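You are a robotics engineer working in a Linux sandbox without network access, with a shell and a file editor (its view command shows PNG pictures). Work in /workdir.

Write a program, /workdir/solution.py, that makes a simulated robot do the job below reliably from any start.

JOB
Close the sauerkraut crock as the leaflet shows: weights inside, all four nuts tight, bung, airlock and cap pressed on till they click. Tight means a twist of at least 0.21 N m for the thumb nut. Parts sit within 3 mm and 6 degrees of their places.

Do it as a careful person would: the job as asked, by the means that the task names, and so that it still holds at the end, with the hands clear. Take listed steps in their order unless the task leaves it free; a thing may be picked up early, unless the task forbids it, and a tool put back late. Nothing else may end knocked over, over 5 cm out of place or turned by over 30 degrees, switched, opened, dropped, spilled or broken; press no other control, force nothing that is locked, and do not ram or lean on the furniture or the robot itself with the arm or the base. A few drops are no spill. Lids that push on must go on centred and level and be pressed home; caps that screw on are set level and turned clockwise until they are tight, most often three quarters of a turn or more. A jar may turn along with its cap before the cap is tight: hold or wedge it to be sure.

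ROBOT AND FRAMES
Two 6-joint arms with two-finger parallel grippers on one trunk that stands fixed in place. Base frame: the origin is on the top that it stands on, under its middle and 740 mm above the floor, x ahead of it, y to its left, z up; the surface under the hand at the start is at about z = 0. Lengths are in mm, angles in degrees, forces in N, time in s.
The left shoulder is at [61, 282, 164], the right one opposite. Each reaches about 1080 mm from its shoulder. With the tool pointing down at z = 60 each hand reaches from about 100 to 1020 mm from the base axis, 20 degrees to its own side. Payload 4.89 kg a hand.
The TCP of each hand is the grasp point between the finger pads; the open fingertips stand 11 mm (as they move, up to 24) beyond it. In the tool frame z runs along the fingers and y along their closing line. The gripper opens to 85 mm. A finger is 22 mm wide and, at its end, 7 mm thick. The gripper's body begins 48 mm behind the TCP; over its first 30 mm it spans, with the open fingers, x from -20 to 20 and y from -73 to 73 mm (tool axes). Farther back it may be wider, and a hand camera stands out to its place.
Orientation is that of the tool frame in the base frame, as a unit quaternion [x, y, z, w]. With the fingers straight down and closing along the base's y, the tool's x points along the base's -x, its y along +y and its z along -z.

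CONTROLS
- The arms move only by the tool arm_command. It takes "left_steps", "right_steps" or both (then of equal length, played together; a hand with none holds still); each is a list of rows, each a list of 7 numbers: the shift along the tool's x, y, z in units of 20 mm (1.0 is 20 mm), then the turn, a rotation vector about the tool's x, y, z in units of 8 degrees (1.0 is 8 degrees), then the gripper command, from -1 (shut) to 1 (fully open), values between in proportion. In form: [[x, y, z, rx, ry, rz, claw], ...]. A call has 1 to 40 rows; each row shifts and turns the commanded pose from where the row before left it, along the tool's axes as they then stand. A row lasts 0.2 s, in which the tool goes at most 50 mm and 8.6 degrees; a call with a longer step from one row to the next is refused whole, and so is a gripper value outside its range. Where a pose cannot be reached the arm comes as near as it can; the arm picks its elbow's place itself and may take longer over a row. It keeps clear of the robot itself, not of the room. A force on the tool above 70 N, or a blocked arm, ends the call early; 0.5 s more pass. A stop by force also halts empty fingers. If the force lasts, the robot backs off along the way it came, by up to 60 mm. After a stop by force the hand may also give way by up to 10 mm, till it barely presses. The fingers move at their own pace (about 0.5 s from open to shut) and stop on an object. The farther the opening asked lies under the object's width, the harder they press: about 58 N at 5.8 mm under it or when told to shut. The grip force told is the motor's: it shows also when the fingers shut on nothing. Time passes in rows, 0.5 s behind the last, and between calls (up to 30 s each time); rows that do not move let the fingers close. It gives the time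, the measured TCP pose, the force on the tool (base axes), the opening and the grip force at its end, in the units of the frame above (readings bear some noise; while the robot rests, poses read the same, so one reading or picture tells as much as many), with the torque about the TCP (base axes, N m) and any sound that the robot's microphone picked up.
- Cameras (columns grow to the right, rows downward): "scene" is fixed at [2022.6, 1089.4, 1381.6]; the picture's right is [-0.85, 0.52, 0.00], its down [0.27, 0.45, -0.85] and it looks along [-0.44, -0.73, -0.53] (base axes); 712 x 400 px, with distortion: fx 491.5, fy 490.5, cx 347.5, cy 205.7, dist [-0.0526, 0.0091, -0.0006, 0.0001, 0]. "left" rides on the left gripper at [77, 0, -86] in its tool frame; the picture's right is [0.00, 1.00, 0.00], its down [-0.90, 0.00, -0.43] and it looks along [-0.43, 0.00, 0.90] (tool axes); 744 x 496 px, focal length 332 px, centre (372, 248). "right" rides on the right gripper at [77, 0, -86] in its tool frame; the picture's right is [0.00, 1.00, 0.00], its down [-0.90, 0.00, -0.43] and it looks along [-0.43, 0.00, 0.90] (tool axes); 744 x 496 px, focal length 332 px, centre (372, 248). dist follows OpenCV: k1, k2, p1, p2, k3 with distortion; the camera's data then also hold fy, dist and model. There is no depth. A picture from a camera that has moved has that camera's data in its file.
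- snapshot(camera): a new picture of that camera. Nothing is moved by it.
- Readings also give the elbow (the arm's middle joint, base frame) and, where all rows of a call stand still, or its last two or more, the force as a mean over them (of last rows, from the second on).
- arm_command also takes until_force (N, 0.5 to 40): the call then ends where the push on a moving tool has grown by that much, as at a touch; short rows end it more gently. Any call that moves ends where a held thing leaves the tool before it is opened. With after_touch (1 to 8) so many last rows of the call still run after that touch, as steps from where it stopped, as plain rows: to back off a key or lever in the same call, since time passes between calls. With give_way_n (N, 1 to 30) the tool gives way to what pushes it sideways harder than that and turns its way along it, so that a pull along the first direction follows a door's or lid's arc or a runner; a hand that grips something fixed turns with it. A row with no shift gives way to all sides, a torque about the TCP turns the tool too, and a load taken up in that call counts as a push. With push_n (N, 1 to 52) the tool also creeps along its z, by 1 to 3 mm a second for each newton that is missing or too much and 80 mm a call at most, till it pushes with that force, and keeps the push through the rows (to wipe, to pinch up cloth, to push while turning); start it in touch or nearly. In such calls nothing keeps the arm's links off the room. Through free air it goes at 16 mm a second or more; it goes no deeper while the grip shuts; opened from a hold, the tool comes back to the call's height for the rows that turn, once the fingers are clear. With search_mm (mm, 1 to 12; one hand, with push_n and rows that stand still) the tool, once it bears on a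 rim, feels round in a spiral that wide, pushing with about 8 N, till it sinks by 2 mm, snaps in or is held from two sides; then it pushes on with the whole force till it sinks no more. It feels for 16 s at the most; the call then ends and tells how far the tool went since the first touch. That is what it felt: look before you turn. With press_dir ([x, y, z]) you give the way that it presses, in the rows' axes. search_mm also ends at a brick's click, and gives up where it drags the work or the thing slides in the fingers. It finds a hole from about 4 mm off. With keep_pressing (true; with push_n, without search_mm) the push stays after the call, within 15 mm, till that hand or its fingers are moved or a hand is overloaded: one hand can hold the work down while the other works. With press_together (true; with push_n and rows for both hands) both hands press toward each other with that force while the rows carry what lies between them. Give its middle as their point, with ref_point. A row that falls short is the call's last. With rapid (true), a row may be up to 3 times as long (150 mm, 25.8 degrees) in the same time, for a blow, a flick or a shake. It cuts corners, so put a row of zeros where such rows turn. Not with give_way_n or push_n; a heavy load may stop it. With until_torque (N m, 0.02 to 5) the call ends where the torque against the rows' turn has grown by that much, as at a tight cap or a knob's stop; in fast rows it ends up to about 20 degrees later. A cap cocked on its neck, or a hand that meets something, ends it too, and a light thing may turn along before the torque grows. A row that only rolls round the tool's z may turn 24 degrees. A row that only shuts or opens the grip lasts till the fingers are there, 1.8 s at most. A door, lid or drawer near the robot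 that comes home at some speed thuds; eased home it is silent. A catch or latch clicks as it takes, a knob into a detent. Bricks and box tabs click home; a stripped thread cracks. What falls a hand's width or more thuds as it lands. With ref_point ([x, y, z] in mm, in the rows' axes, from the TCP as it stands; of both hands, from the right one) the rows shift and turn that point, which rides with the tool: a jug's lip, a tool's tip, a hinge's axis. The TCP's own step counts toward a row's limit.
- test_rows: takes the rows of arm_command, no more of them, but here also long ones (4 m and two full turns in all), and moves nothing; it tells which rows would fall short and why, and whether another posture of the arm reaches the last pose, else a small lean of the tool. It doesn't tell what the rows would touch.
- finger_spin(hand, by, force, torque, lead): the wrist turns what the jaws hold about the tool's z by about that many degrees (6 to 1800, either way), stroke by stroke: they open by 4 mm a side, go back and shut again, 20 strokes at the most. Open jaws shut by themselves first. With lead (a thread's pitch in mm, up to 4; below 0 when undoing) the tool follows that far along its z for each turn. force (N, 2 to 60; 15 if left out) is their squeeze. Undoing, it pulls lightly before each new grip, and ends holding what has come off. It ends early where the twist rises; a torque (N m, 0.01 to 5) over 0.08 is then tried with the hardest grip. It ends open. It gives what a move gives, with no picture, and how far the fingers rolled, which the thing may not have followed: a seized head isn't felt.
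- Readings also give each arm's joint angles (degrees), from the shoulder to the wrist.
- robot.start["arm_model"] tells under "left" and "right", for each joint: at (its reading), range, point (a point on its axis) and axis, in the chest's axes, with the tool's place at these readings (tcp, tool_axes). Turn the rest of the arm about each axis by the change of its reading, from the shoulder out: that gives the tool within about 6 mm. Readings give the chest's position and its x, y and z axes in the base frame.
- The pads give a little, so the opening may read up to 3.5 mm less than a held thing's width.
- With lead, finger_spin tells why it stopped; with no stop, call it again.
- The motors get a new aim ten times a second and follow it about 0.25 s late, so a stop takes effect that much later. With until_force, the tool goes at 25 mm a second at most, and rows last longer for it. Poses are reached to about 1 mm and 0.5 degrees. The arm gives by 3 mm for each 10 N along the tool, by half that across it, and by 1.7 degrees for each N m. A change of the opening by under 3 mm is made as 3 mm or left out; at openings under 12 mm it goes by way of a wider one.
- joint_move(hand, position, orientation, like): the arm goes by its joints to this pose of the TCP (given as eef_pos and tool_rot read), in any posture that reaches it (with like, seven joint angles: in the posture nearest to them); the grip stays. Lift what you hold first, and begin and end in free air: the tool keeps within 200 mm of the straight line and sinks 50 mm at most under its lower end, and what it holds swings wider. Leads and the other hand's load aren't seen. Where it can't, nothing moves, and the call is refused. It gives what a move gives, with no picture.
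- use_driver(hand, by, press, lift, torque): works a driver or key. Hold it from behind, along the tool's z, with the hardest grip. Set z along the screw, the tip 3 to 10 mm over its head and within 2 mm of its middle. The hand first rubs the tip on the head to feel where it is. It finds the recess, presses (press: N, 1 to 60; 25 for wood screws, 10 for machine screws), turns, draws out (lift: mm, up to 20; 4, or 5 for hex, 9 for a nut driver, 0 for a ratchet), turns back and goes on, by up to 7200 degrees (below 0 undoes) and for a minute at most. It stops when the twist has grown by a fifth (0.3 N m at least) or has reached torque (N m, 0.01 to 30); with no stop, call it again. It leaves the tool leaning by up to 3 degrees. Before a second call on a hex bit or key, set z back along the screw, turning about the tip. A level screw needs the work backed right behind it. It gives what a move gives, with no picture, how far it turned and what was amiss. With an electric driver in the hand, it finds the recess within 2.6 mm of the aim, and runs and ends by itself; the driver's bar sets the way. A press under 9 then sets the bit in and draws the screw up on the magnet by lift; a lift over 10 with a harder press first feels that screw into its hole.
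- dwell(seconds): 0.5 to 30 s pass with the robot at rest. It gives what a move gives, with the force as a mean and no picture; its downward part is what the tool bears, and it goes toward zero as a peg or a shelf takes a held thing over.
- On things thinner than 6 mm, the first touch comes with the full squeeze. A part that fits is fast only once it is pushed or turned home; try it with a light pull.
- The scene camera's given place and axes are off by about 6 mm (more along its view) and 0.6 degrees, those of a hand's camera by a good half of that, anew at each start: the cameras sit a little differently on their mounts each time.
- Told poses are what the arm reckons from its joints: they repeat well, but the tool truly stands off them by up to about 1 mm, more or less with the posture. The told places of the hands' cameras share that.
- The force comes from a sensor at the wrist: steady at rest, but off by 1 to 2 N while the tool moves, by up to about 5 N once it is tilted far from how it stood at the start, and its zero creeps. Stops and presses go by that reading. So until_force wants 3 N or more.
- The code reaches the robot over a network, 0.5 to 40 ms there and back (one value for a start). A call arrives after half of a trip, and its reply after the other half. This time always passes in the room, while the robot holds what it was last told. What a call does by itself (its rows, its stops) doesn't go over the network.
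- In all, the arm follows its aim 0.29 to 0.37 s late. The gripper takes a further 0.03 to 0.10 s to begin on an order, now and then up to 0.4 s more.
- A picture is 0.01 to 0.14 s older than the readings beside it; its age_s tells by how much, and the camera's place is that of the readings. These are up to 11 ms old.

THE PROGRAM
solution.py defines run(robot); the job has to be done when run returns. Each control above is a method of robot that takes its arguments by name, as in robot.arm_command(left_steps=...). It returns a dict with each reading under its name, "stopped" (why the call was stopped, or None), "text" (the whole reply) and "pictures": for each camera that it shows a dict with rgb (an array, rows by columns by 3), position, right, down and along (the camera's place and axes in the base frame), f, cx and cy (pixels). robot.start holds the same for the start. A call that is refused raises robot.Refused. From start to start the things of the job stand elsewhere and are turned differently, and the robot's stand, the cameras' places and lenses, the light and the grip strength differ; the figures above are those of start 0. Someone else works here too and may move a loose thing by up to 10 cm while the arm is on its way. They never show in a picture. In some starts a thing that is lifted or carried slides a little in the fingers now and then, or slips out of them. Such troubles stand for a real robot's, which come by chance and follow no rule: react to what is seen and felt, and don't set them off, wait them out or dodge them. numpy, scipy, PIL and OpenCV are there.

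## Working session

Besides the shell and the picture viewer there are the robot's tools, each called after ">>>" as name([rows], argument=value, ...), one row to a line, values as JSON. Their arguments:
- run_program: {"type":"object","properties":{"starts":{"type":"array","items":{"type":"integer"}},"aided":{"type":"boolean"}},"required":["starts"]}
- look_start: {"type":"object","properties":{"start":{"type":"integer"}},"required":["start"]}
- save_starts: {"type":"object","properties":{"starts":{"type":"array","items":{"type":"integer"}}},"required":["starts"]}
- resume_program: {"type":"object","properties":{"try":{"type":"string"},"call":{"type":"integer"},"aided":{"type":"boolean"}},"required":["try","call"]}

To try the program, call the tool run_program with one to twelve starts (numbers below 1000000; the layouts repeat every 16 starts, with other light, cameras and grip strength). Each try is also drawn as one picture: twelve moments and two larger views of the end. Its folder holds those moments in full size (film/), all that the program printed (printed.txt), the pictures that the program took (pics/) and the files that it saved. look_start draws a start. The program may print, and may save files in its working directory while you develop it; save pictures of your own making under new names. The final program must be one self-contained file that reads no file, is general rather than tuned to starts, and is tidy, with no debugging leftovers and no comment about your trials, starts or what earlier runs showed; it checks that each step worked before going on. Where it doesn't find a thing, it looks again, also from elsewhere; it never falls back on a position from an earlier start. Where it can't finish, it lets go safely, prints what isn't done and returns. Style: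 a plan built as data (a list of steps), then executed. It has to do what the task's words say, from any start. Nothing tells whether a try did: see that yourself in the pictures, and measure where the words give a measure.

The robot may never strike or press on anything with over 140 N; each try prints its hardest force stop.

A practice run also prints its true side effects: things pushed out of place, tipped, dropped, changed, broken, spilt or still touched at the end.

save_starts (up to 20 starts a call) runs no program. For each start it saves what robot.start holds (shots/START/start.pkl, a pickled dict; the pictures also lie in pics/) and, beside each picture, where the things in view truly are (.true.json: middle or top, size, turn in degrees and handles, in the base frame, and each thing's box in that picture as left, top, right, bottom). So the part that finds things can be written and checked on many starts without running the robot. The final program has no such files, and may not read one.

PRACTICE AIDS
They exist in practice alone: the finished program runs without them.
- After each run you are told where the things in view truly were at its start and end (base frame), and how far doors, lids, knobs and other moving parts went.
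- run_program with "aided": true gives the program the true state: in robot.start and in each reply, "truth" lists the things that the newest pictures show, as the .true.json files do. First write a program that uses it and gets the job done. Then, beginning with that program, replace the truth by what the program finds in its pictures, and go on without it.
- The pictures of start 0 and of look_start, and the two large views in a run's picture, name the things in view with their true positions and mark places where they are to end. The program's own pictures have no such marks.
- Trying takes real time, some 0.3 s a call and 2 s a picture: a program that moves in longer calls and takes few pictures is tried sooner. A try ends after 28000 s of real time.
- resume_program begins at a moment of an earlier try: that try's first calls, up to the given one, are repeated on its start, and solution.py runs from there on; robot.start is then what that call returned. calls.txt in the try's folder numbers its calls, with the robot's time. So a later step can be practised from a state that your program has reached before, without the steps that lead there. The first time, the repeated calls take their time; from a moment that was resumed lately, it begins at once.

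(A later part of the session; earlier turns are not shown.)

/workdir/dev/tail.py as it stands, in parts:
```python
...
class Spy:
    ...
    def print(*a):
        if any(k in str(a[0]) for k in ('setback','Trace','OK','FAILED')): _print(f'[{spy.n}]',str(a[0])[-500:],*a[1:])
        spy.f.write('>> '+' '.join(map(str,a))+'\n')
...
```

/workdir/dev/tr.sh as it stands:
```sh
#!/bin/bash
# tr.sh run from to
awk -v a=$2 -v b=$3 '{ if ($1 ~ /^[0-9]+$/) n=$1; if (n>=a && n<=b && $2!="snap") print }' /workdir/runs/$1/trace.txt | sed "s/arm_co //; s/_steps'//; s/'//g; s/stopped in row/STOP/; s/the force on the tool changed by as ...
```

>>> run_program(starts=[0,9,13,5], aided=true)

```text
start 0: the program ran to its end; ended at 1842 s after 621 calls; force stops 0; side effects: none; picture: runs/019_start0/film.png
truly, at the start (base frame, mm): kraut crock middle [522.0, 48.0, 81.0], turned 89.0 degrees; stoneware weight middle [460.0, -96.0, 22.0], turned 26.0 degrees; stoneware weight middle [639.0, -316.0, 22.0], turned 90.0 degrees; crock gasket middle [482.0, -297.0, 16.0], turned 90.0 degrees; crock lid middle [618.0, -151.0, 19.0], turned 90.0 degrees; airlock float middle [446.0, 423.0, 20.0], turned -143.0 degrees; thumb nut middle [654.0, 282.0, 14.0], turned -9.0 degrees; thumb nut middle [401.0, 55.0, 10.0], turned 144.0 degrees; thumb nut middle [646.0, 4.0, 10.0], turned -59.0 degrees; thumb nut middle [546.0, 276.0, 14.0], turned -44.0 degrees; rubber bung middle [445.0, 202.0, 16.0], turned 22.0 degrees; airlock cup middle [531.0, 345.0, 21.0], turned -153.0 degrees; airlock cap middle [647.0, 381.0, 10.0], turned 90.0 degrees; lid tray middle [552.0, -225.0, 6.0], turned 90.0 degrees; airlock tray middle [557.0, 341.0, 13.0], turned 90.0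 degrees; crock leaflet middle [201.0, 46.0, 133.0], turned 96.0 degrees
truly, at the end (base frame, mm): kraut crock middle [505.0, 37.0, 81.0], turned 76.0 degrees; crock gasket middle [504.0, 37.0, 133.0], turned 119.0 degrees; crock lid middle [504.0, 37.0, 152.0], turned 76.0 degrees; airlock float middle [502.0, 38.0, 211.0], turned 176.0 degrees; thumb nut middle [576.0, 81.0, 159.0], turned -54.0 degrees; thumb nut middle [548.0, -35.0, 159.0], turned 117.0 degrees; thumb nut middle [461.0, 109.0, 159.0], turned 151.0 degrees; thumb nut middle [433.0, -6.0, 159.0], turned -122.0 degrees; rubber bung middle [504.0, 37.0, 166.0], turned 56.0 degrees; airlock cup middle [504.0, 37.0, 195.0], turned 160.0 degrees; airlock cap middle [504.0, 37.0, 229.0], turned 89.0 degrees
[149]   setback: the lid is not where it was
[237]   setback: the fingers missed the nut
[291]   setback: the lid is not where it was
[621] OK sim 1842 real 3059 calls 621

start 9: the program ran to its end; ended at 2270 s after 752 calls; force stops 0; side effects: none; picture: runs/019_start9/film.png
truly, at the start (base frame, mm): kraut crock middle [422.0, 87.0, 81.0], turned 94.0 degrees; stoneware weight middle [453.0, -144.0, 22.0], turned 95.0 degrees; stoneware weight middle [657.0, -314.0, 22.0], turned 95.0 degrees; crock gasket middle [499.0, -308.0, 16.0], turned 95.0 degrees; crock lid middle [622.0, -151.0, 19.0], turned 95.0 degrees; airlock float middle [430.0, 345.0, 20.0], turned -171.0 degrees; thumb nut middle [474.0, 204.0, 14.0], turned -96.0 degrees; thumb nut middle [588.0, 172.0, 13.0], turned -152.0 degrees; thumb nut middle [528.0, 221.0, 14.0], turned -36.0 degrees; thumb nut middle [459.0, 446.0, 14.0], turned -106.0 degrees; rubber bung middle [378.0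, 305.0, 12.0], turned 67.0 degrees; airlock cup middle [536.0, 466.0, 21.0], turned -88.0 degrees; airlock cap middle [640.0, 395.0, 10.0], turned 90.0 degrees; crock leaflet middle [201.0, 101.0, 133.0], turned 96.0 degrees; lid tray middle [563.0, -231.0, 6.0], turned 95.0 degrees; airlock tray middle [550.0, 355.0, 13.0], turned 90.0 degrees
truly, at the end (base frame, mm): kraut crock middle [403.0, 73.0, 81.0], turned 89.0 degrees; crock gasket middle [404.0, 73.0, 133.0], turned 130.0 degrees; crock lid middle [403.0, 73.0, 152.0], turned 89.0 degrees; thumb nut middle [461.0, 12.0, 159.0], turned -112.0 degrees; thumb nut middle [343.0, 15.0, 159.0], turned 63.0 degrees; thumb nut middle [345.0, 134.0, 159.0], turned -137.0 degrees; thumb nut middle [464.0, 131.0, 159.0], turned -108.0 degrees; rubber bung middle [403.0, 73.0, 166.0], turned 14.0 degrees; airlock cup middle [403.0, 73.0, 195.0], turned 136.0 degrees; airlock cap middle [403.0, 73.0, 229.0], turned 21.0 degrees
[151]   setback: the lid is not where it was
[218]   setback: the lid is not where it was
[286]   setback: the lid is not where it was
[479]   setback: the fingers missed the bung
[547]   setback: the cup cannot be taken as it lies
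[621]   setback: the fingers met something on their way to the float
[682]   setback: the fingers missed the cap
[752] OK sim 2270 real 3780 calls 752

start 13: the program ran to its end; ended at 1895 s after 609 calls; force stops 0; side effects: none; picture: runs/019_start13/film.png
truly, at the start (base frame, mm): kraut crock middle [496.0, 33.0, 81.0], turned 93.0 degrees; stoneware weight middle [457.0, -192.0, 22.0], turned 140.0 degrees; stoneware weight middle [631.0, -385.0, 22.0], turned 83.0 degrees; crock gasket middle [477.0, -348.0, 16.0], turned 83.0 degrees; crock lid middle [629.0, -219.0, 19.0], turned 83.0 degrees; airlock float middle [587.0, 386.0, 20.0], turned 92.0 degrees; thumb nut middle [655.0, 79.0, 10.0], turned 160.0 degrees; thumb nut middle [607.0, 182.0, 14.0], turned 145.0 degrees; thumb nut middle [641.0, -53.0, 10.0], turned 169.0 degrees; thumb nut middle [392.0, 339.0, 14.0], turned 101.0 degrees; rubber bung middle [387.0, 245.0, 16.0], turned 23.0 degrees; airlock cup middle [534.0, 361.0, 21.0], turned -24.0 degrees; airlock cap middle [632.0, 347.0, 10.0], turned 76.0 degrees; lid tray middle [556.0, -285.0, 6.0], turned 83.0 degrees; airlock tray middle [536.0, 329.0, 13.0], turned 76.0 degrees; crock leaflet middle [203.0, 7.0, 133.0], turned 85.0 degrees
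truly, at the end (base frame, mm): kraut crock middle [488.0, 42.0, 81.0], turned 86.0 degrees; crock gasket middle [488.0, 43.0, 133.0], turned 106.0 degrees; crock lid middle [488.0, 42.0, 152.0], turned 86.0 degrees; airlock float middle [488.0, 43.0, 211.0], turned 39.0 degrees; thumb nut middle [551.0, 97.0, 159.0], turned -173.0 degrees; thumb nut middle [425.0, -13.0, 159.0], turned 66.0 degrees; thumb nut middle [543.0, -21.0, 159.0], turned 122.0 degrees; thumb nut middle [433.0, 106.0, 159.0], turned 38.0 degrees; rubber bung middle [488.0, 42.0, 166.0], turned -9.0 degrees; airlock cup middle [488.0, 42.0, 195.0], turned 67.0 degrees; airlock cap middle [488.0, 42.0, 229.0], turned 13.0 degrees
[150]   setback: the lid is not where it was
[468]   setback: the cup does not go to its place
[609] OK sim 1895 real 3159 calls 609

start 5: the program ran to its end; ended at 2089 s after 683 calls; force stops 0; side effects: none; picture: runs/019_start5/film.png
truly, at the start (base frame, mm): kraut crock middle [439.0, 87.0, 81.0], turned 2.0 degrees; stoneware weight middle [457.0, -96.0, 22.0], turned 90.0 degrees; stoneware weight middle [646.0, -282.0, 22.0], turned 90.0 degrees; crock gasket middle [489.0, -263.0, 16.0], turned 90.0 degrees; crock lid middle [624.0, -117.0, 19.0], turned 90.0 degrees; airlock float middle [418.0, 454.0, 20.0], turned 117.0 degrees; thumb nut middle [641.0, 173.0, 10.0], turned 115.0 degrees; thumb nut middle [510.0, 235.0, 14.0], turned 117.0 degrees; thumb nut middle [493.0, 292.0, 14.0], turned -167.0 degrees; thumb nut middle [422.0, 335.0, 14.0], turned -24.0 degrees; rubber bung middle [366.0, 399.0, 14.0], turned 92.0 degrees; airlock cup middle [567.0, 452.0, 21.0], turned -49.0 degrees; airlock cap middle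 [649.0, 416.0, 10.0], turned 88.0 degrees; lid tray middle [559.0, -192.0, 6.0], turned 90.0 degrees; crock leaflet middle [182.0, 44.0, 133.0], turned 90.0 degrees; airlock tray middle [558.0, 380.0, 13.0], turned 88.0 degrees
truly, at the end (base frame, mm): kraut crock middle [434.0, 84.0, 81.0], turned -5.0 degrees; crock gasket middle [434.0, 84.0, 133.0], turned 119.0 degrees; crock lid middle [434.0, 84.0, 152.0], turned 85.0 degrees; airlock float middle [431.0, 84.0, 211.0], turned 81.0 degrees; thumb nut middle [380.0, 148.0, 159.0], turned 92.0 degrees; thumb nut middle [488.0, 20.0, 159.0], turned 99.0 degrees; thumb nut middle [498.0, 138.0, 159.0], turned 124.0 degrees; thumb nut middle [370.0, 30.0, 159.0], turned -84.0 degrees; rubber bung middle [434.0, 84.0, 166.0], turned 58.0 degrees; airlock cup middle [434.0, 84.0, 195.0], turned 120.0 degrees; airlock cap middle [650.0, 416.0, 10.0], turned 88.0 degrees
[432]   setback: the fingers met something on their way to the cup
[466]   setback: the cup is not where it was
[491]   setback: the cup cannot be taken as it lies
[581]   setback: the float cannot be taken as it lies
[606]   setback: the float cannot be taken as it lies
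[631]   setback: no float is to be seen
[656]   setback: no float is to be seen
[681]   setback: no float is to be seen
[683] FAILED sim 2088 real 3323 calls 683
```

```bash
cd /workdir; for s in 0 9 13 5; do echo "== $s"; grep -B1 "T kraut" runs/019_start$s/trace.txt | grep -v "^--" | sed 's/ p=.*F=/ F=/' | cut -c1-170 | head -24; done
```

```text
== 0
      T kraut crock [522.0, 48.0, 81.0] yaw 89.0 tilt 0 z [0.0, 161.0]
142 t=294.2 arm_co {'right_steps': 8, 'push_n': 10, 'search_mm': 3} F=[-2.8, 1.1, 2.2] the right tool went since the first touch: [-4.2, 5.3, -0.9]
      T kraut crock [510.0, 48.0, 81.0] yaw 82.0 tilt 0 z [0.0, 161.0]
284 t=821.4 arm_co {'left_steps': 8, 'push_n': 10, 'search_mm': 3} F=[4.9, -9.9, 6.0] the left tool went since the first touch: [-9.6, -2.7, -0.1]
      T kraut crock [505.0, 38.0, 81.0] yaw 78.0 tilt 0 z [0.0, 161.0]
== 9
      T kraut crock [422.0, 87.0, 81.0] yaw 94.0 tilt 0 z [0.0, 161.0]
144 t=300.4 arm_co {'right_steps': 8, 'push_n': 10, 'search_mm': 3} F=[3.5, -8.2, 8.6] the right tool went since the first touch: [-7.1, 7.2, -0.2]
      T kraut crock [408.0, 87.0, 81.0] yaw 87.0 tilt 0 z [0.0, 162.0]
211 t=565.6 arm_co {'left_steps': 8, 'push_n': 10, 'search_mm': 3} F=[4.0, 1.6, 0.0] the left tool went since the first touch: [2.5, -2.3, 0.0] | stopped in row 8 (left h
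      T kraut crock [407.0, 80.0, 81.0] yaw 91.0 tilt 0 z [0.0, 161.0]
279 t=829.7 arm_co {'right_steps': 8, 'push_n': 10, 'search_mm': 3} F=[6.5, -0.8, 8.6] the right tool went since the first touch: [-6.6, -7.0, -0.1]
      T kraut crock [401.0, 72.0, 81.0] yaw 91.0 tilt 0 z [0.0, 161.0]
346 t=1097.3 arm_co {'right_steps': 8, 'push_n': 10, 'search_mm': 3} F=[-4.1, -3.3, 0.2] the right tool went since the first touch: [4.8, -1.4, 0.0] | stopped in row 8 (r
      T kraut crock [403.0, 72.0, 81.0] yaw 88.0 tilt 0 z [0.0, 161.0]
== 13
      T kraut crock [496.0, 33.0, 81.0] yaw 93.0 tilt 0 z [0.0, 161.0]
143 t=306.8 arm_co {'left_steps': 8, 'push_n': 10, 'search_mm': 3} F=[1.0, 5.8, 1.4] the left tool went since the first touch: [-7.8, 4.7, -0.1] | stopped in row 8 (left 
      T kraut crock [486.0, 36.0, 81.0] yaw 92.0 tilt 0 z [0.0, 161.0]
210 t=568.5 arm_co {'right_steps': 8, 'push_n': 10, 'search_mm': 3} F=[-4.3, 6.4, 1.6] the right tool went since the first touch: [0.6, -2.7, -4.9] | stopped in row 8 (ri
      T kraut crock [490.0, 37.0, 81.0] yaw 89.0 tilt 0 z [0.0, 162.0]
286 t=952.5 arm_co {'left_steps': 8, 'push_n': 10, 'search_mm': 3} F=[-0.5, 0.7, 1.1] the left tool went since the first touch: [5.5, 3.8, -5.8] | stopped in row 8 (left 
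      T kraut crock [488.0, 43.0, 81.0] yaw 87.0 tilt 0 z [0.0, 161.0]
== 5
      T kraut crock [439.0, 87.0, 81.0] yaw 2.0 tilt 0 z [0.0, 161.0]
180 t=468.3 arm_co {'left_steps': 8, 'push_n': 10, 'search_mm': 3} F=[0.1, 6.5, 1.7] the left tool went since the first touch: [-4.1, 1.1, -0.1] | stopped in row 8 (left 
      T kraut crock [438.0, 85.0, 81.0] yaw -2.0 tilt 0 z [0.0, 161.0]
219 t=657.5 arm_co {'right_steps': 8, 'push_n': 10, 'search_mm': 3} F=[1.9, -5.6, 0.2] the right tool went since the first touch: [-0.6, 1.9, 0.1] | stopped in row 8 (rig
      T kraut crock [434.0, 84.0, 81.0] yaw -5.0 tilt 0 z [0.0, 161.0]
```

```bash
cd /workdir; dev/tr.sh 019_start0 126 150
```

```text
126 t=261.5 {right: 21,uf: 8} p=[656.5,-15.4,101.0] w=85.2 g=0.0 [0.6,-0.3,0.9] 
>>   recognised (array([646.5,  4.5, -0. ]),8.690195818070162e-07,0.7534392859138749)
128 t=263.8 {right: 1} p=[656.8,-14.3,101.0] w=85.2 g=0.1 [0.3,-0.5,0.8] 
129 t=264.8 {right: 1} p=[656.8,-14.3,100.9] w=40.1 g=0.0 [0.2,-0.5,0.7] 
130 t=269.1 {right: 18,uf: 5} p=[648.0,1.0,33.2] w=40.1 g=0.0 [0.3,0.5,0.6] 
131 t=270.1 {right: 1} p=[648.1,1.0,33.4] w=29.5 g=57.5 [0.4,-0.2,0.9] 
>>   gripped [ 0.3  0.4  0.  -0.  -0.  -0. ] (0.66) [ 0.8 -1.5  1.2 -4.  -2.1 -0.5] (0.58)
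>>   in hand [ 1.4  0.1 -1.7 -0.   4.6  0.1] (0.59)
133 t=271.8 {right: 5,uf: 20} p=[650.3,-4.1,53.1] w=29.5 g=58.5 [0.3,-0.3,-0.5] 
      T thumb nut [648.0,-1.0,30.0] yaw -59.0 tilt 0 z [20.0,40.0]
134 t=273.4 {right: 5} p=[656.9,-15.4,101.5] w=29.5 g=57.7 [0.0,0.1,-0.3] 
      T thumb nut [655.0,-12.0,78.0] yaw -59.0 tilt 0 z [68.0,88.0]
135 t=278.3 {right: 21} p=[487.4,123.3,263.3] w=29.5 g=57.6 [0.3,0.2,-0.4] 
      T thumb nut [492.0,125.0,240.0] yaw -151.0 tilt 0 z [230.0,250.0]
137 t=279.5 {right: 3} p=[459.0,107.8,215.0] w=29.5 g=57.8 [1.5,0.7,-0.4] 
      T thumb nut [464.0,110.0,192.0] yaw -151.0 tilt 0 z [182.0,202.0]
>>   in hand [-0.9  0.1  1.1 -0.  -4.5  0.2] (0.78)
>>   track lid [-0.3 -0.5 -0.3] (0.56)
139 t=280.5 {right: 1} p=[461.0,108.8,214.9] w=29.5 g=58.1 [0.0,0.6,0.0] 
      T thumb nut [464.0,109.0,191.0] yaw -152.0 tilt 5 z [180.0,202.0]
140 t=282.3 {right: 6,uf: 4} p=[461.3,108.5,197.6] w=29.5 g=57.7 [0.9,0.1,0.7] 
      T thumb nut [464.0,109.0,174.0] yaw -152.0 tilt 5 z [163.0,185.0]
141 t=284.2 {right: 7,uf: 4} p=[461.1,108.6,189.4] w=29.5 g=57.6 [-0.1,0.4,0.8] STOP 7 (right hand): touch
      T thumb nut [464.0,110.0,166.0] yaw -152.0 tilt 5 z [154.0,177.0]
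142 t=294.2 {right: 8,push_n: 10,search_mm: 3} p=[457.1,114.1,188.0] w=29.5 g=57.9 [-2.8,1.1,2.2] the right tool went since the first touch: [-4.2,5.3,-0.9]
      T kraut crock [510.0,48.0,81.0] yaw 82.0 tilt 0 z [0.0,161.0]
      T stoneware weight [484.0,52.0,106.0] yaw 81.0 tilt 0 z [88.0,124.0]
      T stoneware weight [537.0,44.0,106.0] yaw -98.0 tilt 0 z [88.0,124.0]
      T crock gasket [510.0,47.0,134.0] yaw 124.0 tilt 0 z [130.0,137.0]
      T crock lid [510.0,47.0,152.0] yaw 81.0 tilt 0 z [137.0,167.0]
      T thumb nut [460.0,115.0,165.0] yaw -157.0 tilt 0 z [155.0,175.0]
>>   touch at -1.4
143 t=295.2 {right: 1} p=[457.3,112.3,187.2] w=40.3 g=0.0 [-0.1,0.8,0.2] 
144 t=297.0 {right: 6} p=[457.0,113.4,257.1] w=40.3 g=0.0 [0.7,0.6,-0.8] 
145 t=298.5 {right: 4} p=[452.7,107.4,251.9] w=40.3 g=0.0 [0.5,0.6,0.4] 
146 t=299.7 {right: 1} p=[452.7,107.4,251.9] w=85.2 g=0.1 [0.3,0.3,0.3] 
148 t=303.4 {right: 15} p=[466.4,98.7,253.1] w=85.2 g=0.1 [0.3,0.2,0.3] 
>>   track lid [-1.   0.3 -1.9] (0.20)
>>   setback: the lid is not where it was
150 t=304.4 {right: 1} p=[466.2,98.6,257.5] w=85.2 g=0.0 [0.1,0.1,-0.5] 
```

```bash
cd /workdir; cat > dev/tab.py <<'E'
import sys,re
for run in sys.argv[1:]:
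    L=open(f'/workdir/runs/{run}/trace.txt').read().split('\n'); row=''; step=''
    print('==',run)
    for l in L:
        if l.startswith('==== step'): step=l.split()[2]
        m=re.match(r'>>   (gripped|in hand|touch at|setback|cost|\w+: off by)(.*)',l)
        if l[:1].isdigit() and 'search_mm' in l: row+=' S'+re.search(r'first touch: (\[.*?\])',l)[1].replace(' ','') if 'first touch' in l else ' S?'
        if not m: continue
        t=re.sub(r' +',' ',m[2]).replace('[ ','[').replace(' ]',']').replace('-0. ','0 ').replace('0. ','0 ')
        if m[1]=='cost':
            if row: print(row)
            row=f'{step}{t}'
        elif m[1]=='gripped': row+=' G'+''.join(re.findall(r' \(.*?\)',t))
        elif m[1]=='in hand':
            v=re.findall(r'-?\d+\.?\d*',t); row+=f' H[{v[0]} {v[2]} {v[4]}]{v[6]}'
        elif m[1]=='touch at': row+=' T'+t.strip()
        elif m[1]=='setback': row+=' !'+t[2:32]
        else: row+=' I'+t.replace(', tilt ',' ').replace(', turn ',' ').strip()
    print(row)
E
python3 dev/tab.py 019_start0 019_start9 019_start13 019_start5
```

```text
== 019_start0
1 0.4 G (0.71) (0.70) H[0.3 -0.4 0.6]0.71 H[-0.5 4.6 -1.8]0.65 T-0.4 I[0.4 0.5 -0.3] 0.0 0.8 (0.57)
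2 0.7 G (0.58) (0.59) H[-0.3 0.7 -0.4]0.59 H[0 0.1 -0.8]0.67 T0.4 I[-0.8 0.4 0.1] 0.0 0.5 (0.69)
3 0.9 G (0.61) (0.64) H[0 -0.3 -0.1]0.65 H[-0.1 -0.2 0]0.71 T-0.2 I[0.2 -0.2 -0.] 0.0 0.0 (0.68)
4 0.3 G (0.59) (0.61) H[0.1 -0.2 0.3]0.61 H[0 0.1 0.1]0.57 T0.0 I[0 -0.4 0.] 0.0 0.3 (0.58)
5 3.2 G (0.66) (0.58) H[1.4 -1.7 4.6]0.59 H[-0.9 1.1 -4.5]0.78 S[-4.2,5.3,-0.9] T-1.4 !the lid is not where it was I[0.1 -0.3 -0.7] 0.0 0.0 (0.72)
6 2.8 G (0.68) (0.69) H[-0.6 0.7 -0.4]0.69 H[-0.1 0 0.9]0.65 S[0.6,1.6,-5.6] T-0.1 I[0.5 0.9 -0.5] 0.0 0.0 (0.80)
7 11.0 !the fingers missed the nut I[101.3 279.2 -151.] 0.0 0.0 (0.63) I[156.6 369.5 -151.] 0.0 0.0 (0.61)
7 1.6 G (0.70) (0.73) H[0 0.3 0.7]0.72 H[-0.2 0.4 0.3]0.72 S[-9.6,-2.7,-0.1] T-0.3 !the lid is not where it was I[0.9 -0.4 -1.5] 0.0 0.0 (0.74)
8 5.7 G (0.61) (0.65) H[-0.7 1.2 0.4]0.66 H[-0.2 0.1 -0.6]0.79 S[-0.3,0.2,-4.7] T-0.2 I[-0.6 0.7 -0.6] 0.0 0.0 (0.78) I[0.6 -0.2 -0.7] 0.0 0.0 (0.74) I[0.7 0.8 -0.8] 0.0 0.0 (0.76) I[1.1 0 -1.2] 0.0 0.0 (0.77) I[-0.5 0.7 -0.6] 0.0 0.0 (0.79)
10 0.5 G (0.48) (0.57) H[-2. 2.4 -0.8]0.57 H[-0.6 1.7 1.1]0.54 S[1.3,-0.2,0.2] T-3.0 I[0.3 0.3 -0.8] 0.0 0.0 (0.76) I[0 0.1 0.6] 0.0 0.0 (0.77)
11 11.7 G (0.54) (0.58) H[-0.2 0.2 0.1]0.57 H[0 0 0]0.58 S[-0.4,0.0,0.0] T-0.4 I[-0.2 -0.6 1.1] 0.0 0.0 (0.52) I[0 -0.2 2.2] 0.0 0.0 (0.53)
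12 3.3 G (0.73) (0.80) H[-1.1 2. 0.2]0.86 H[-0.5 0.9 1.7]0.76 T-0.9 I[-1.9 0.8 -0.9] 0.0 0.0 (0.65)
13 5.4 G (0.75) (0.79) H[-0.6 0.8 -0.4]0.79 H[0.4 -0.7 1.7]0.71 S[-1.4,1.4,0.5] T1.3 I[0.2 0 -0.] 0.0 0.0 (0.71) I[0.1 -0.2 -0.] 0.0 0.0 (0.73)
== 019_start9
1 0.4 G (0.62) (0.66) H[-0.3 1.1 -0.1]0.66 H[0.7 -1.4 1.2]0.68 T2.3 I[-0.4 1.4 0.8] 0.0 0.1 (0.56)
2 0.6 G (0.62) (0.62) H[-0.1 0.2 -0.1]0.62 H[0.1 -0.3 -0.6]0.73 T0.3 I[0.6 -0.6 0.3] 0.0 0.9 (0.70)
3 0.9 G (0.62) (0.72) H[0 -0.6 -0.2]0.72 H[-0.1 -0.1 0.3]0.72 T1.3 I[1. 0.2 0.2] 0.0 0.0 (0.73)
4 0.3 G (0.57) (0.63) H[0.2 -0.6 0]0.63 H[0.1 0 0.1]0.56 T0.6 I[0.3 0.5 0.2] 0.0 0.2 (0.61)
5 0.7 G (0.73) (0.72) H[0.8 -0.4 2.2]0.76 H[0.2 -2.4 -0.7]0.79 S[-7.1,7.2,-0.2] T0.3 !the lid is not where it was I[0 -0.5 -1.] 0.0 0.0 (0.73)
6 3.1 G (0.61) (0.71) H[-0.3 0 -2.8]0.70 H[0.1 -0.1 1.9]0.68 S[2.5,-2.3,0.0] T-0.8 !the lid is not where it was I[-0.4 -1. -0.5] 0.0 0.0 (0.80)
7 4.4 G (0.65) (0.82) H[-2.4 1.4 -3.6]0.83 H[-0.2 -0.3 -0.8]0.77 S[-6.6,-7.0,-0.1] T-0.7 !the lid is not where it was I[-0.2 -0.6 -0.9] 0.0 0.0 (0.70)
8 6.5 G (0.55) (0.61) H[0.5 -0.7 -1.4]0.60 H[0.4 -0.5 2.1]0.64 S[4.8,-1.4,0.0] T-0.2 I[0.1 -1. -0.5] 0.0 0.0 (0.77) I[0.3 -0.3 -1.1] 0.0 0.0 (0.73) I[-0.2 -0.9 -0.6] 0.0 0.0 (0.79) I[-0.5 -0.7 -0.4] 0.0 0.0 (0.74) I[0.2 -0.9 -0.7] 0.0 0.0 (0.74)
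10 0.6 !the fingers missed the bung I[-25.8 232. -156.5] 0.0 0.0 (0.70)
10 0.9 G (0.62) (0.68) H[-1.9 1.9 -1.2]0.68 H[-0.1 0.5 0.4]0.65 S[1.9,1.2,-1.5] T-3.1 I[0.2 0.2 -0.7] 0.0 0.0 (0.80) I[-0.1 -0.1 0.9] 0.0 0.0 (0.82)
11 inf !the cup cannot be taken as it  I[126.1 398.4 -183.4] 90.0 0.0 (0.53)
11 48.8 G (0.60) (0.65) H[0.3 0.1 1.]0.65 H[0.1 0 -0.1]0.64 S[-0.8,-1.5,0.4] T0.3 I[0 -0.3 1.7] 0.0 0.0 (0.56) I[0 -0.1 2.5] 0.0 0.0 (0.55)
12 3.1 !the fingers met something on t I[27.1 272.3 -191.] 0.0 0.0 (0.71)
12 2.0 G (0.78) (0.81) H[-0.8 1.7 2.1]0.77 H[-0.3 0.4 -0.3]0.77 T-0.2 I[-0.7 -0.1 -0.1] 0.0 0.0 (0.75)
13 0.9 !the fingers missed the cap I[178.3 395.7 -220.5] 0.0 0.0 (0.76)
13 1.8 G (0.82) (0.86) H[0 0 0.6]0.84 H[0.3 -1. 1.6]0.72 S[1.3,-0.1,0.0] T0.4 I[0.2 -0.1 0.9] 0.0 0.0 (0.80) I[-0.1 0 0.9] 0.0 0.0 (0.82)
== 019_start13
1 0.6 G (0.60) (0.64) H[-0.7 1.3 -1.2]0.64 H[0.9 -1. 1.]0.62 T1.8 I[0.2 1.2 1.] 0.0 0.6 (0.62)
2 0.5 G (0.64) (0.64) H[-0.1 0.2 0]0.64 H[0.4 -0.2 -0.4]0.68 T-0.3 I[0.4 0.1 0.2] 0.0 0.4 (0.71)
3 0.9 G (0.63) (0.73) H[0.1 -1. 0.2]0.74 H[-0.1 0.2 0]0.74 T0.3 I[-0.4 0.6 0.3] 0.0 0.0 (0.68)
4 0.2 G (0.57) (0.61) H[0.1 -0.1 0.3]0.61 H[0 0.1 0.1]0.57 T0.5 I[0.3 -0.1 0.3] 0.0 0.1 (0.59)
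5 0.4 G (0.69) (0.72) H[1.4 -1.3 1.6]0.72 H[-0.7 1.3 1.9]0.73 S[-7.8,4.7,-0.1] T-1.9 !the lid is not where it was I[0 0.1 -0.6] 0.0 0.0 (0.73)
6 0.4 G (0.72) (0.74) H[0.6 -0.5 1.1]0.74 H[0 0 -0.2]0.75 S[0.6,-2.7,-4.9] T-1.2 I[-0.1 -0.1 -0.7] 0.0 0.0 (0.74)
7 0.4 G (0.65) (0.66) H[0.6 0.4 4.]0.65 H[0.2 0 0.2]0.74 S[-1.3,-2.2,-0.1] T-0.3 I[-0.1 0.4 -1.] 0.0 0.0 (0.79)
8 0.4 G (0.55) (0.62) H[-1.6 1.8 -0.6]0.62 H[1.3 -0.5 5.9]0.67 S[5.5,3.8,-5.8] T0.1 I[-0.3 0.1 -1.1] 0.0 0.0 (0.79) I[-0.1 0.2 -1.1] 0.0 0.0 (0.74) I[-0.2 0.5 -1.1] 0.0 0.0 (0.77) I[0.3 0.3 -1.2] 0.0 0.0 (0.81) I[-0.5 0.1 -0.8] 0.0 0.0 (0.79)
10 0.5 G (0.51) (0.58) H[-3.2 3.8 -1.3]0.59 H[0.6 0.1 1.5]0.56 S[1.2,0.5,0.1] T-1.5 I[0.3 0.1 -0.7] 0.0 0.0 (0.79) I[0 0 1.] 0.0 0.0 (0.81)
11 11.2 G (0.48) (0.49) H[3.3 -4.3 0.9]0.39 H[-2.5 4.4 -0.1]0.54 S[-1.0,-0.7,-17.8] T-7.2 !the cup does not go to its pla I[35. 323.8 -183.4] 90.0 0.0 (0.49)
11 11.2 G (0.50) (0.50) H[0.1 -0.6 -0.1]0.49 H[1. 0.5 1.2]0.54 S[-1.4,-0.6,0.5] T-2.7 I[-0.2 -0.3 1.5] 0.0 0.0 (0.52) I[0.1 -0.2 2.4] 0.0 0.0 (0.54)
12 1.1 G (0.62) (0.70) H[-1. 2. 0.8]0.70 H[-0.5 0.8 0.9]0.75 T-0.1 I[-0.1 1.2 -0.3] 2.8 0.0 (0.74)
13 0.9 G (0.75) (0.84) H[0.2 0 1.3]0.83 H[0 0 1.1]0.71 S[-1.6,-0.1,0.3] T0.1 I[-0.4 -0.2 -0.] 0.0 0.0 (0.73) I[-0.1 0.1 0.1] 0.0 0.0 (0.73)
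== 019_start5
1 0.4 G (0.65) (0.66) H[0.3 -0.1 0.5]0.66 H[0 0.6 -0.4]0.65 T0.7 I[-1. -0.4 0.7] 0.0 0.6 (0.62)
2 0.6 G (0.63) (0.64) H[-0.3 0.8 -0.4]0.64 H[0.4 -0.7 -0.4]0.71 T0.7 I[0 0.3 0.7] 0.0 0.4 (0.69)
3 0.9 G (0.58) (0.76) H[0 -0.3 0.1]0.76 H[0.1 -0.1 0]0.72 T0.2 I[0.2 0.5 -0.3] 0.0 0.0 (0.73)
4 0.3 G (0.63) (0.63) H[0.1 0.2 0.3]0.64 H[0 -0.6 -0.7]0.59 T1.2 I[0.7 0.1 -0.2] 0.0 0.3 (0.58)
5 1.2 G (0.73) (0.76) H[0.5 -0.3 1.5]0.76 H[0 -0.1 -0.2]0.83 S[0.0,-1.1,-4.9] T0.0 I[-0.3 -0.4 -0.8] 0.0 0.0 (0.75)
6 1.0 G (0.68) (0.78) H[-0.6 1.2 0.8]0.77 H[0 -0.1 -0.8]0.78 S[-4.1,1.1,-0.1] T-0.2 I[-0.8 0.1 -0.] 0.0 0.0 (0.82)
7 2.9 G (0.72) (0.78) H[1. -1.4 0.9]0.78 H[-0.2 0.3 -0.2]0.75 S[-0.6,1.9,0.1] T-0.2 I[-0.2 -0.2 -0.7] 0.0 0.0 (0.79)
8 0.4 G (0.57) (0.65) H[0.4 0.4 1.7]0.58 H[0.1 -0.5 -1.2]0.77 S[0.2,-0.6,0.0] T-0.4 I[-0.9 0 0.2] 0.0 0.0 (0.83) I[-1. 0.2 0.4] 0.0 0.0 (0.78) I[-0.7 0.6 -0.2] 0.0 0.0 (0.79) I[-0.6 0.4 0.3] 0.0 0.0 (0.77) I[-0.8 0 0.1] 0.0 0.0 (0.79)
10 8.8 G (0.59) (0.76) H[-0.7 2. 1.8]0.76 H[-0.3 0.3 -0.4]0.78 S[-0.7,-0.5,-1.0] T-1.6 I[0 -0.2 -0.8] 0.0 0.0 (0.81) I[0.1 0 0.4] 0.0 0.0 (0.82)
11 11.6 !the fingers met something on t I[323.4 -571.4 -166.1] 61.1 0.0 (0.49)
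11 6.5
11 10.8 !the cup is not where it was I[-278.2 439.2 -199.6] 107.4 0.0 (0.53)
11 inf !the cup cannot be taken as it  I[124.3 368.1 -183.4] 90.0 0.0 (0.47)
11 12.3 G (0.76) (0.78) H[0.1 0 0.3]0.77 H[0 0 0]0.74 S[-2.5,0.8,-0.1] T0.8 I[-0.1 -0.3 2.5] 0.0 0.0 (0.48) I[-0.1 -0.1 3.] 0.0 0.0 (0.49)
12 1.0 G (0.77) (0.79) H[-0.3 0.9 0.7]0.79 H[-1. 1.8 1.3]0.76 T-1.2 I[-3. 0.6 0.8] 0.0 0.0 (0.72)
12 inf !the float cannot be taken as i I[1. 15.1 -5.5] 90.0 0.0 (0.30)
12 inf !the float cannot be taken as i !no float is to be seen !no float is to be seen !no float is to be seen
```

```bash
cd /workdir; dev/tr.sh 019_start9 472 479; echo ...; dev/tr.sh 019_start9 615 621; echo ...;  dev/tr.sh 019_start9 676 682; echo; echo START5; dev/tr.sh 019_start5 425 434 | grep -v "  T " ; grep "T airlock cup" runs/019_start5/trace.txt | head -8; dev/tr.sh 019_start5 563 581
```

```text
473 t=1611.1 {left: 20,uf: 8} p=[378.3,305.6,108.3] w=85.3 g=0.0 [-0.6,0.3,0.4] 
>>   recognised (array([387. ,306.2,  8.1]),36.59357925148137,0.5644012419658019)
475 t=1614.2 {left: 1} p=[362.0,303.0,114.9] w=85.3 g=0.0 [-0.3,0.2,0.5] 
476 t=1615.5 {left: 1} p=[361.9,303.0,114.8] w=42.4 g=0.1 [-0.4,0.3,0.5] 
477 t=1619.7 {left: 18,uf: 5} p=[370.2,304.1,45.1] w=42.4 g=0.2 [-0.5,0.0,0.6] 
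478 t=1620.8 {left: 1} p=[370.2,304.1,45.4] w=27.5 g=0.3 [-0.9,0.3,2.6] 
479 t=1621.8 {left: 1} p=[370.2,304.1,45.4] w=41.6 g=0.0 [-1.1,0.3,0.7] 
>>   setback: the fingers missed the bung
...
615 t=1980.7 {left: 22} p=[410.8,332.7,268.4] w=84.8 g=0.0 [-1.0,0.1,0.9] 
617 t=1987.4 {left: 30,uf: 8} p=[410.1,331.6,121.3] w=84.8 g=0.0 [-1.1,0.1,1.4] 
>>   recognised (array([430.6,345.5,  4. ]),5.310459259154614e-07,0.9066121770228701)
619 t=1988.7 {left: 1} p=[411.2,332.4,121.3] w=84.8 g=0.1 [-0.9,-0.3,1.9] 
620 t=1990.0 {left: 1} p=[411.0,332.5,121.2] w=32.1 g=0.1 [-0.9,-0.4,1.7] 
621 t=1992.9 {left: 18,uf: 5} p=[416.1,334.1,111.8] w=32.1 g=0.1 [-0.9,-0.2,1.1] the left forearm leant on something,up to 69 N | hardest press of base,trunk or arm so fa
>>   setback: the fingers met something on their way to the float
...
676 t=2112.0 {left: 34,uf: 8} p=[642.6,395.6,99.9] w=85.3 g=0.0 [-0.3,0.5,0.1] hardest press of base,trunk or arm so far: 67 N | 
>>   recognised (array([641. ,395.2,  4. ]),2.0498086604942627e-07,0.8717685747528338)
678 t=2113.3 {left: 1} p=[640.4,395.2,99.3] w=85.3 g=0.0 [-0.3,0.7,-0.2] hardest press of base,trunk or arm so far: 67 N | 
679 t=2114.4 {left: 1} p=[640.4,395.2,99.2] w=51.3 g=0.1 [0.2,0.7,-0.3] hardest press of base,trunk or arm so far: 67 N | 
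680 t=2118.6 {left: 18,uf: 5} p=[640.8,395.4,28.9] w=51.3 g=0.1 [-0.4,0.5,-0.2] hardest press of base,trunk or arm so far: 67 N | 
      T airlock cap [583.0,470.0,10.0] yaw 86.0 tilt 0 z [4.0,16.0]
681 t=2119.8 {left: 1} p=[640.8,395.3,29.0] w=0.0 g=42.2 [-0.5,0.5,-0.2] hardest press of base,trunk or arm so far: 67 N | 
682 t=2121.1 {left: 1} p=[640.8,395.3,29.0] w=50.8 g=0.1 [-0.4,0.4,-0.5] hardest press of base,trunk or arm so far: 67 N | 
>>   setback: the fingers missed the cap

START5
425 t=1423.7 {right: 17} p=[286.9,-310.1,650.0] w=85.3 g=0.0 [0.6,0.0,0.4] 
426 t=1427.3 {left: 15} p=[501.8,499.9,228.0] w=85.3 g=0.1 [-1.6,0.6,1.7] 
428 t=1434.0 {left: 30,uf: 8} p=[501.7,500.4,79.9] w=85.3 g=0.0 [-1.1,0.8,1.7] 
>>   recognised (array([601.1,434.2, 21. ]),89.9999988962776,0.5128519402707281)
430 t=1436.0 {left: 1} p=[501.0,495.4,79.6] w=85.3 g=0.0 [-1.0,0.9,1.5] 
431 t=1437.1 {left: 1} p=[501.0,495.5,79.5] w=44.8 g=0.0 [-1.1,0.6,1.4] 
432 t=1441.4 {left: 18,uf: 5} p=[539.9,465.8,33.9] w=44.8 g=0.2 [-1.3,0.5,2.3] STOP 18 (left hand): touch
>>   setback: the fingers met something on their way to the cup
433 t=1442.3 {left: 1} p=[539.8,465.8,38.9] w=44.8 g=0.0 [-1.5,0.7,1.1] 
434 t=1447.3 {left: 22} p=[291.6,309.0,650.6] w=44.8 g=0.1 [-0.6,0.0,0.5] 
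      T airlock cup [567.0, 452.0, 21.0] yaw -49.0 tilt 90 z [4.0, 38.0]
      T airlock cup [566.0, 450.0, 21.0] yaw -114.0 tilt 90 z [1.0, 41.0]
      T airlock cup [554.0, 455.0, 34.0] yaw -111.0 tilt 90 z [14.0, 54.0]
      T airlock cup [522.0, 469.0, 69.0] yaw -111.0 tilt 90 z [50.0, 89.0]
      T airlock cup [455.0, 66.0, 291.0] yaw 121.0 tilt 1 z [253.0, 329.0]
      T airlock cup [434.0, 86.0, 226.0] yaw 121.0 tilt 1 z [188.0, 264.0]
      T airlock cup [436.0, 83.0, 226.0] yaw 120.0 tilt 1 z [188.0, 264.0]
      T airlock cup [435.0, 83.0, 213.0] yaw 120.0 tilt 1 z [175.0, 251.0]
563 t=1800.6 {left: 18,uf: 5} p=[419.1,454.1,51.3] w=32.1 g=0.0 [-0.5,0.7,0.4] 
564 t=1801.6 {left: 1} p=[419.1,454.2,51.4] w=21.6 g=58.7 [-0.4,0.8,0.6] 
>>   gripped [ 0.2  0.9 -0.  -0.   0.  -0.6] (0.77) [  0.2   0.   -0.7  -0.3   0.5 -13.2] (0.79)
>>   in hand [-0.3 -0.1  0.9 -0.   0.7  0.1] (0.79)
566 t=1803.2 {left: 4,uf: 20} p=[419.7,454.0,71.2] w=21.6 g=59.0 [-0.2,0.3,-0.3] 
      T airlock float [419.0,454.0,39.0] yaw 117.0 tilt 0 z [24.0,55.0]
567 t=1804.8 {left: 5} p=[419.7,454.0,121.3] w=21.6 g=58.8 [-0.2,0.8,-0.1] 
      T airlock float [420.0,454.0,89.0] yaw 117.0 tilt 0 z [74.0,105.0]
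568 t=1809.4 {left: 19} p=[466.6,71.1,332.5] w=21.6 g=59.6 [0.3,0.9,0.0] 
      T airlock float [467.0,72.0,300.0] yaw 79.0 tilt 0 z [285.0,316.0]
570 t=1810.7 {left: 3} p=[433.9,84.0,293.3] w=21.6 g=58.9 [0.2,0.6,0.5] 
      T airlock float [435.0,85.0,261.0] yaw 78.0 tilt 0 z [246.0,277.0]
>>   in hand [-1.  -0.1  1.8 -0.3  1.3  0.2] (0.76)
>>   track cup [-0.3  0.1  0.9] (0.41)
572 t=1811.7 {left: 1} p=[430.3,84.1,292.8] w=21.6 g=58.7 [0.0,0.7,-0.4] 
      T airlock float [431.0,84.0,261.0] yaw 79.0 tilt 1 z [245.0,277.0]
573 t=1814.3 {left: 10,uf: 4} p=[429.9,84.5,266.0] w=21.6 g=59.0 [-0.6,0.6,0.7] 
      T airlock float [431.0,85.0,234.0] yaw 79.0 tilt 1 z [218.0,250.0]
574 t=1816.3 {left: 7,uf: 4} p=[430.1,84.3,256.9] w=21.6 g=58.8 [-0.3,0.1,1.6] STOP 7 (left hand): touch
      T airlock float [431.0,85.0,225.0] yaw 79.0 tilt 1 z [209.0,241.0]
>>   touch at -1.2
575 t=1817.4 {left: 1} p=[430.1,84.3,256.8] w=32.4 g=0.1 [-0.4,0.3,0.5] 
      T airlock float [431.0,84.0,211.0] yaw 81.0 tilt 0 z [195.0,226.0]
576 t=1819.2 {left: 6} p=[429.0,83.8,327.1] w=32.4 g=0.2 [-0.1,0.1,0.0] 
577 t=1820.5 {left: 3} p=[423.1,86.1,295.6] w=32.4 g=0.0 [-0.1,0.3,0.2] 
578 t=1821.7 {left: 1} p=[423.1,86.1,295.6] w=84.8 g=0.1 [0.0,0.2,0.5] 
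580 t=1825.5 {left: 15} p=[436.1,93.9,295.5] w=84.8 g=0.1 [-0.1,0.9,-0.2] 
>>   track cup [ 0.3 -0.2  1.1] (0.51)
>>   float: off by [-3.   0.6  0.8],tilt 0.0,turn 0.0 (0.72)
>>   cost inf
>>   setback: the float cannot be taken as it lies
```

```bash
cd /workdir; grep -h "leant" runs/019*/trace.txt | sed 's/ w=.*\] / /' | cut -c1-200; grep -n "^62[0-3] " runs/019_start9/trace.txt | cut -c1-400; ls runs/019_start9 runs/019_start9/film; grep -E "^(61[0-9]|62[0-2]) " runs/019_start9/calls.txt | tr '\n' ';'
```

```text
621 t=1992.9 arm_co {'left_steps': 18, 'until_force': 5} p=[416.1, 334.1, 111.8] the left forearm leant on something, up to 69 N | hardest press of base, trunk or arm so far: 67 N | stops so far: 1 | 
940:620 t=1990.0 arm_co {'left_steps': 1} p=[411.0, 332.5, 121.2] w=32.1 g=0.1 F=[-0.9, -0.4, 1.7] 
941:621 t=1992.9 arm_co {'left_steps': 18, 'until_force': 5} p=[416.1, 334.1, 111.8] w=32.1 g=0.1 F=[-0.9, -0.2, 1.1] the left forearm leant on something, up to 69 N | hardest press of base, trunk or arm so far: 67 N | stops so far: 1 | stopped in row 9 (left hand): the arm was blocked (
943:622 t=1993.8 arm_co {'left_steps': 1} p=[416.3, 334.0, 116.6] w=32.1 g=0.1 F=[-1.0, -0.3, 1.0] hardest press of base, trunk or arm so far: 67 N | stops so far: 1
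944:623 t=1998.0 arm_co {'left_steps': 18} p=[289.5, 310.2, 649.7] w=32.1 g=0.0 F=[-0.6, 1.0, -0.3] hardest press of base, trunk or arm so far: 67 N | stops so far: 1
runs/019_start9:
calls.txt
film
film.png
pics
printed.txt
solution.py
state.pkl
trace.txt
views.pkl

runs/019_start9/film:
00_0s.png
01_42s.png
02_118s.png
03_171s.png
04_248s.png
05_352s.png
06_731s.png
07_1050s.png
08_1470s.png
09_1716s.png
10_2007s.png
11_2270s.png
610 1967.1 s arm_command;611 1968.3 s arm_command;612 1968.3 s snapshot;613 1972.0 s arm_command;614 1972.1 s snapshot;615 1980.7 s arm_command;616 1980.7 s snapshot;617 1987.4 s arm_command;618 1987.4 s snapshot;619 1988.7 s arm_command;620 1990.0 s arm_command;621 1992.9 s arm_command;622 1993.8 s arm_command;
```

View /workdir/runs/019_start9/film.png

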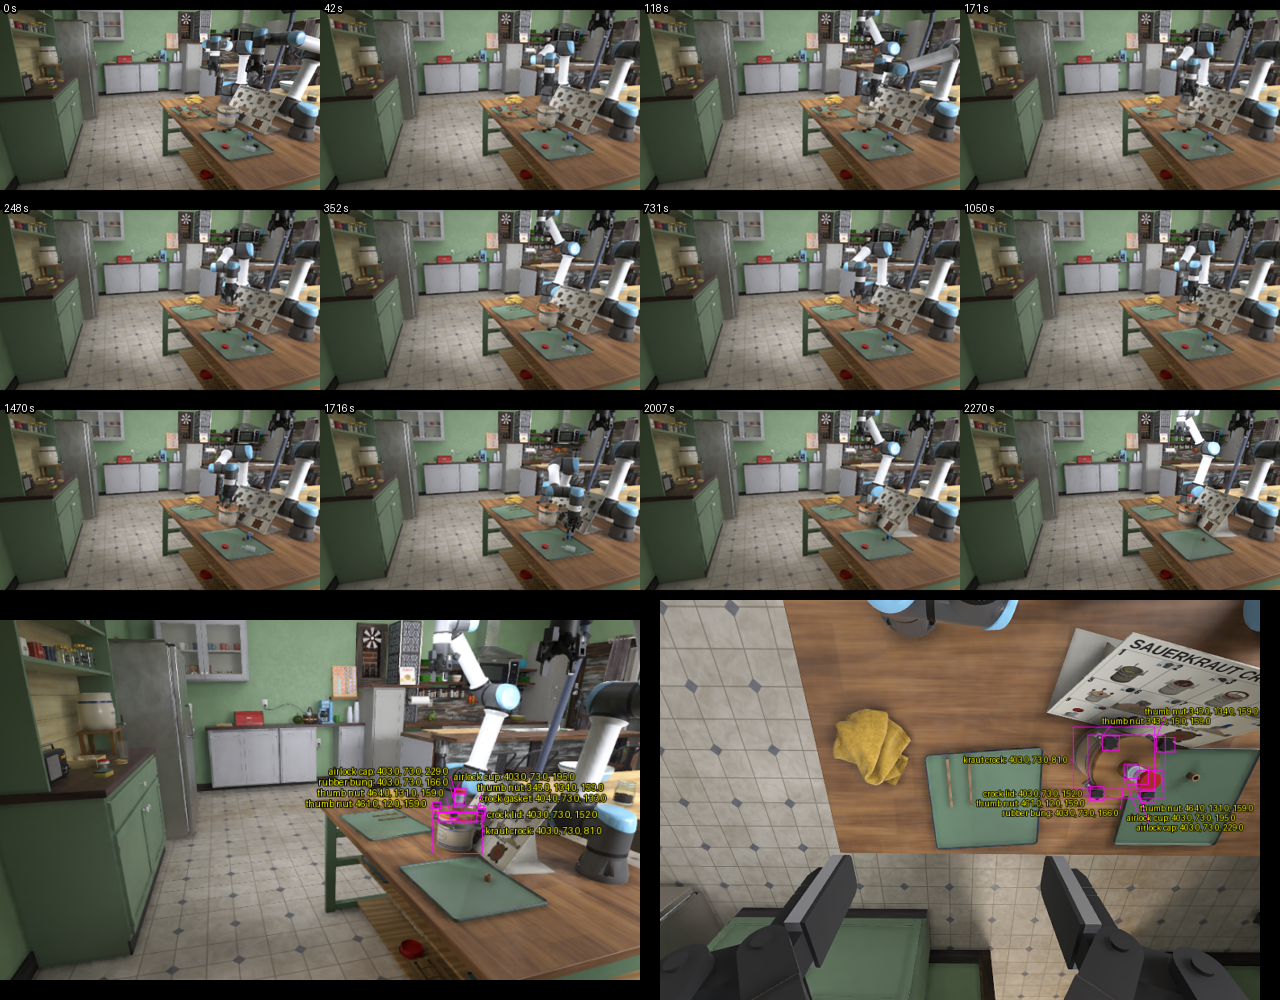

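```bash
cd /workdir; for s in 9 0 13 5; do echo == $s; awk '/^[0-9]+ /{n=$1} /T crock leaflet/{print n, $0}' runs/019_start$s/trace.txt | cut -c1-90; done; python3 - <<'E'
import pickle,numpy as np
S=pickle.load(open('runs/019_start9/state.pkl','rb'))
for k in (1,10,11,12,13,14):
    n,d=S[k]; print(k,n,[(kind,np.round(p[0]),round(np.degrees(np.arctan2(p[1][1,0],p[1][0,0])))) for kind,p,sc in d['others'] if kind=='leaflet'])
E
dev/tr.sh 019_start9 546 547 | tail -4; dev/tr.sh 019_start9 571 590 | grep -v "  T "
```

```text
== 9
       T crock leaflet [201.0, 101.0, 133.0] yaw 96.0 tilt 0 z [0.0, 265.0]
576       T crock leaflet [257.0, 143.0, 136.0] yaw 78.0 tilt 2 z [0.0, 272.0]
585       T crock leaflet [252.0, 143.0, 133.0] yaw 78.0 tilt 0 z [0.0, 265.0]
== 0
       T crock leaflet [201.0, 46.0, 133.0] yaw 96.0 tilt 0 z [0.0, 265.0]
240       T crock leaflet [207.0, 41.0, 133.0] yaw 95.0 tilt 0 z [0.0, 265.0]
344       T crock leaflet [216.0, 42.0, 133.0] yaw 93.0 tilt 0 z [0.0, 265.0]
521       T crock leaflet [232.0, 47.0, 133.0] yaw 89.0 tilt 0 z [0.0, 265.0]
== 13
       T crock leaflet [203.0, 7.0, 133.0] yaw 85.0 tilt 0 z [0.0, 265.0]
== 5
       T crock leaflet [182.0, 44.0, 133.0] yaw 90.0 tilt 0 z [0.0, 265.0]
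168       T crock leaflet [187.0, 45.0, 133.0] yaw 89.0 tilt 0 z [0.0, 265.0]
435       T crock leaflet [225.0, 59.0, 133.0] yaw 79.0 tilt 0 z [0.0, 265.0]
1 23 [('leaflet', array([204., 100.,  -0.]), 6)]
10 469 [('leaflet', array([202., 101.,   0.]), 6)]
11 547 [('leaflet', array([202., 101.,   0.]), 6)]
12 614 [('leaflet', array([202., 101.,   0.]), 6)]
13 673 [('leaflet', array([252., 142.,   0.]), -12)]
14 750 [('leaflet', array([252., 143.,   0.]), -12)]
==== step 11 at call 547
>> press the airlock cup into the bung
>>   cost inf
>>   setback: the cup cannot be taken as it lies
571 t=1856.6 {right: 12} p=[452.0,-31.5,267.9] w=85.3 g=0.2 [-0.8,1.1,-1.0] 
>>   cup: off by [ 126.1  398.4 -183.4],tilt 90.0,turn 0.0 (0.53)
>>   cost 48.8
573 t=1891.1 {right: 19} p=[288.4,-309.8,650.4] w=85.3 g=0.1 [0.1,0.3,-0.6] 
574 t=1897.0 {left: 26} p=[476.8,533.6,217.0] w=85.3 g=0.1 [-0.3,-0.7,2.9] 
576 t=1903.9 {left: 31,uf: 8} p=[475.8,535.3,64.5] w=85.3 g=0.0 [-0.4,-0.4,3.0] 
>>   recognised (array([560.2,435.9, 21. ]),90.00000141032972,0.6724520612413145)
578 t=1906.0 {left: 1} p=[473.4,531.4,64.5] w=85.3 g=0.1 [0.0,-0.3,2.8] 
579 t=1907.7 {left: 1} p=[473.5,531.5,64.5] w=44.0 g=0.1 [-0.3,-0.1,2.6] 
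580 t=1911.9 {left: 18,uf: 5} p=[514.7,486.2,29.1] w=44.0 g=0.1 [-0.3,-0.4,2.9] 
581 t=1913.6 {left: 1} p=[514.8,486.2,29.2] w=33.2 g=57.9 [-0.2,-0.2,3.0] 
>>   gripped [ 0.   1.  -0.  -0.  -0.   0.1] (0.60) [ 0.2 -0.1  0.2  0.8 -2.2  0.3] (0.65)
>>   in hand [ 0.3 -0.1  0.1  0.2  1.  -0.2] (0.65)
583 t=1915.4 {left: 5,uf: 20} p=[502.2,499.1,39.6] w=33.2 g=58.8 [0.1,-0.9,3.0] 
584 t=1917.0 {left: 5} p=[472.3,530.5,64.6] w=33.2 g=58.1 [0.0,-0.7,2.9] 
585 t=1924.4 {left: 33} p=[422.0,63.1,314.7] w=33.2 g=59.0 [0.2,0.1,1.3] 
587 t=1925.9 {left: 4} p=[396.6,78.1,258.3] w=33.2 g=58.3 [0.0,-0.3,1.6] 
>>   in hand [ 0.1 -0.1 -0.   0.2 -0.1 -0. ] (0.64)
>>   track lid [-1.1 -0.1  0.1] (0.44)
589 t=1926.9 {left: 1} p=[396.7,78.2,258.0] w=33.2 g=58.2 [0.1,-0.3,1.8] 
590 t=1929.4 {left: 9,uf: 4} p=[396.1,78.5,232.8] w=33.2 g=58.1 [-0.2,0.3,1.6] 
```

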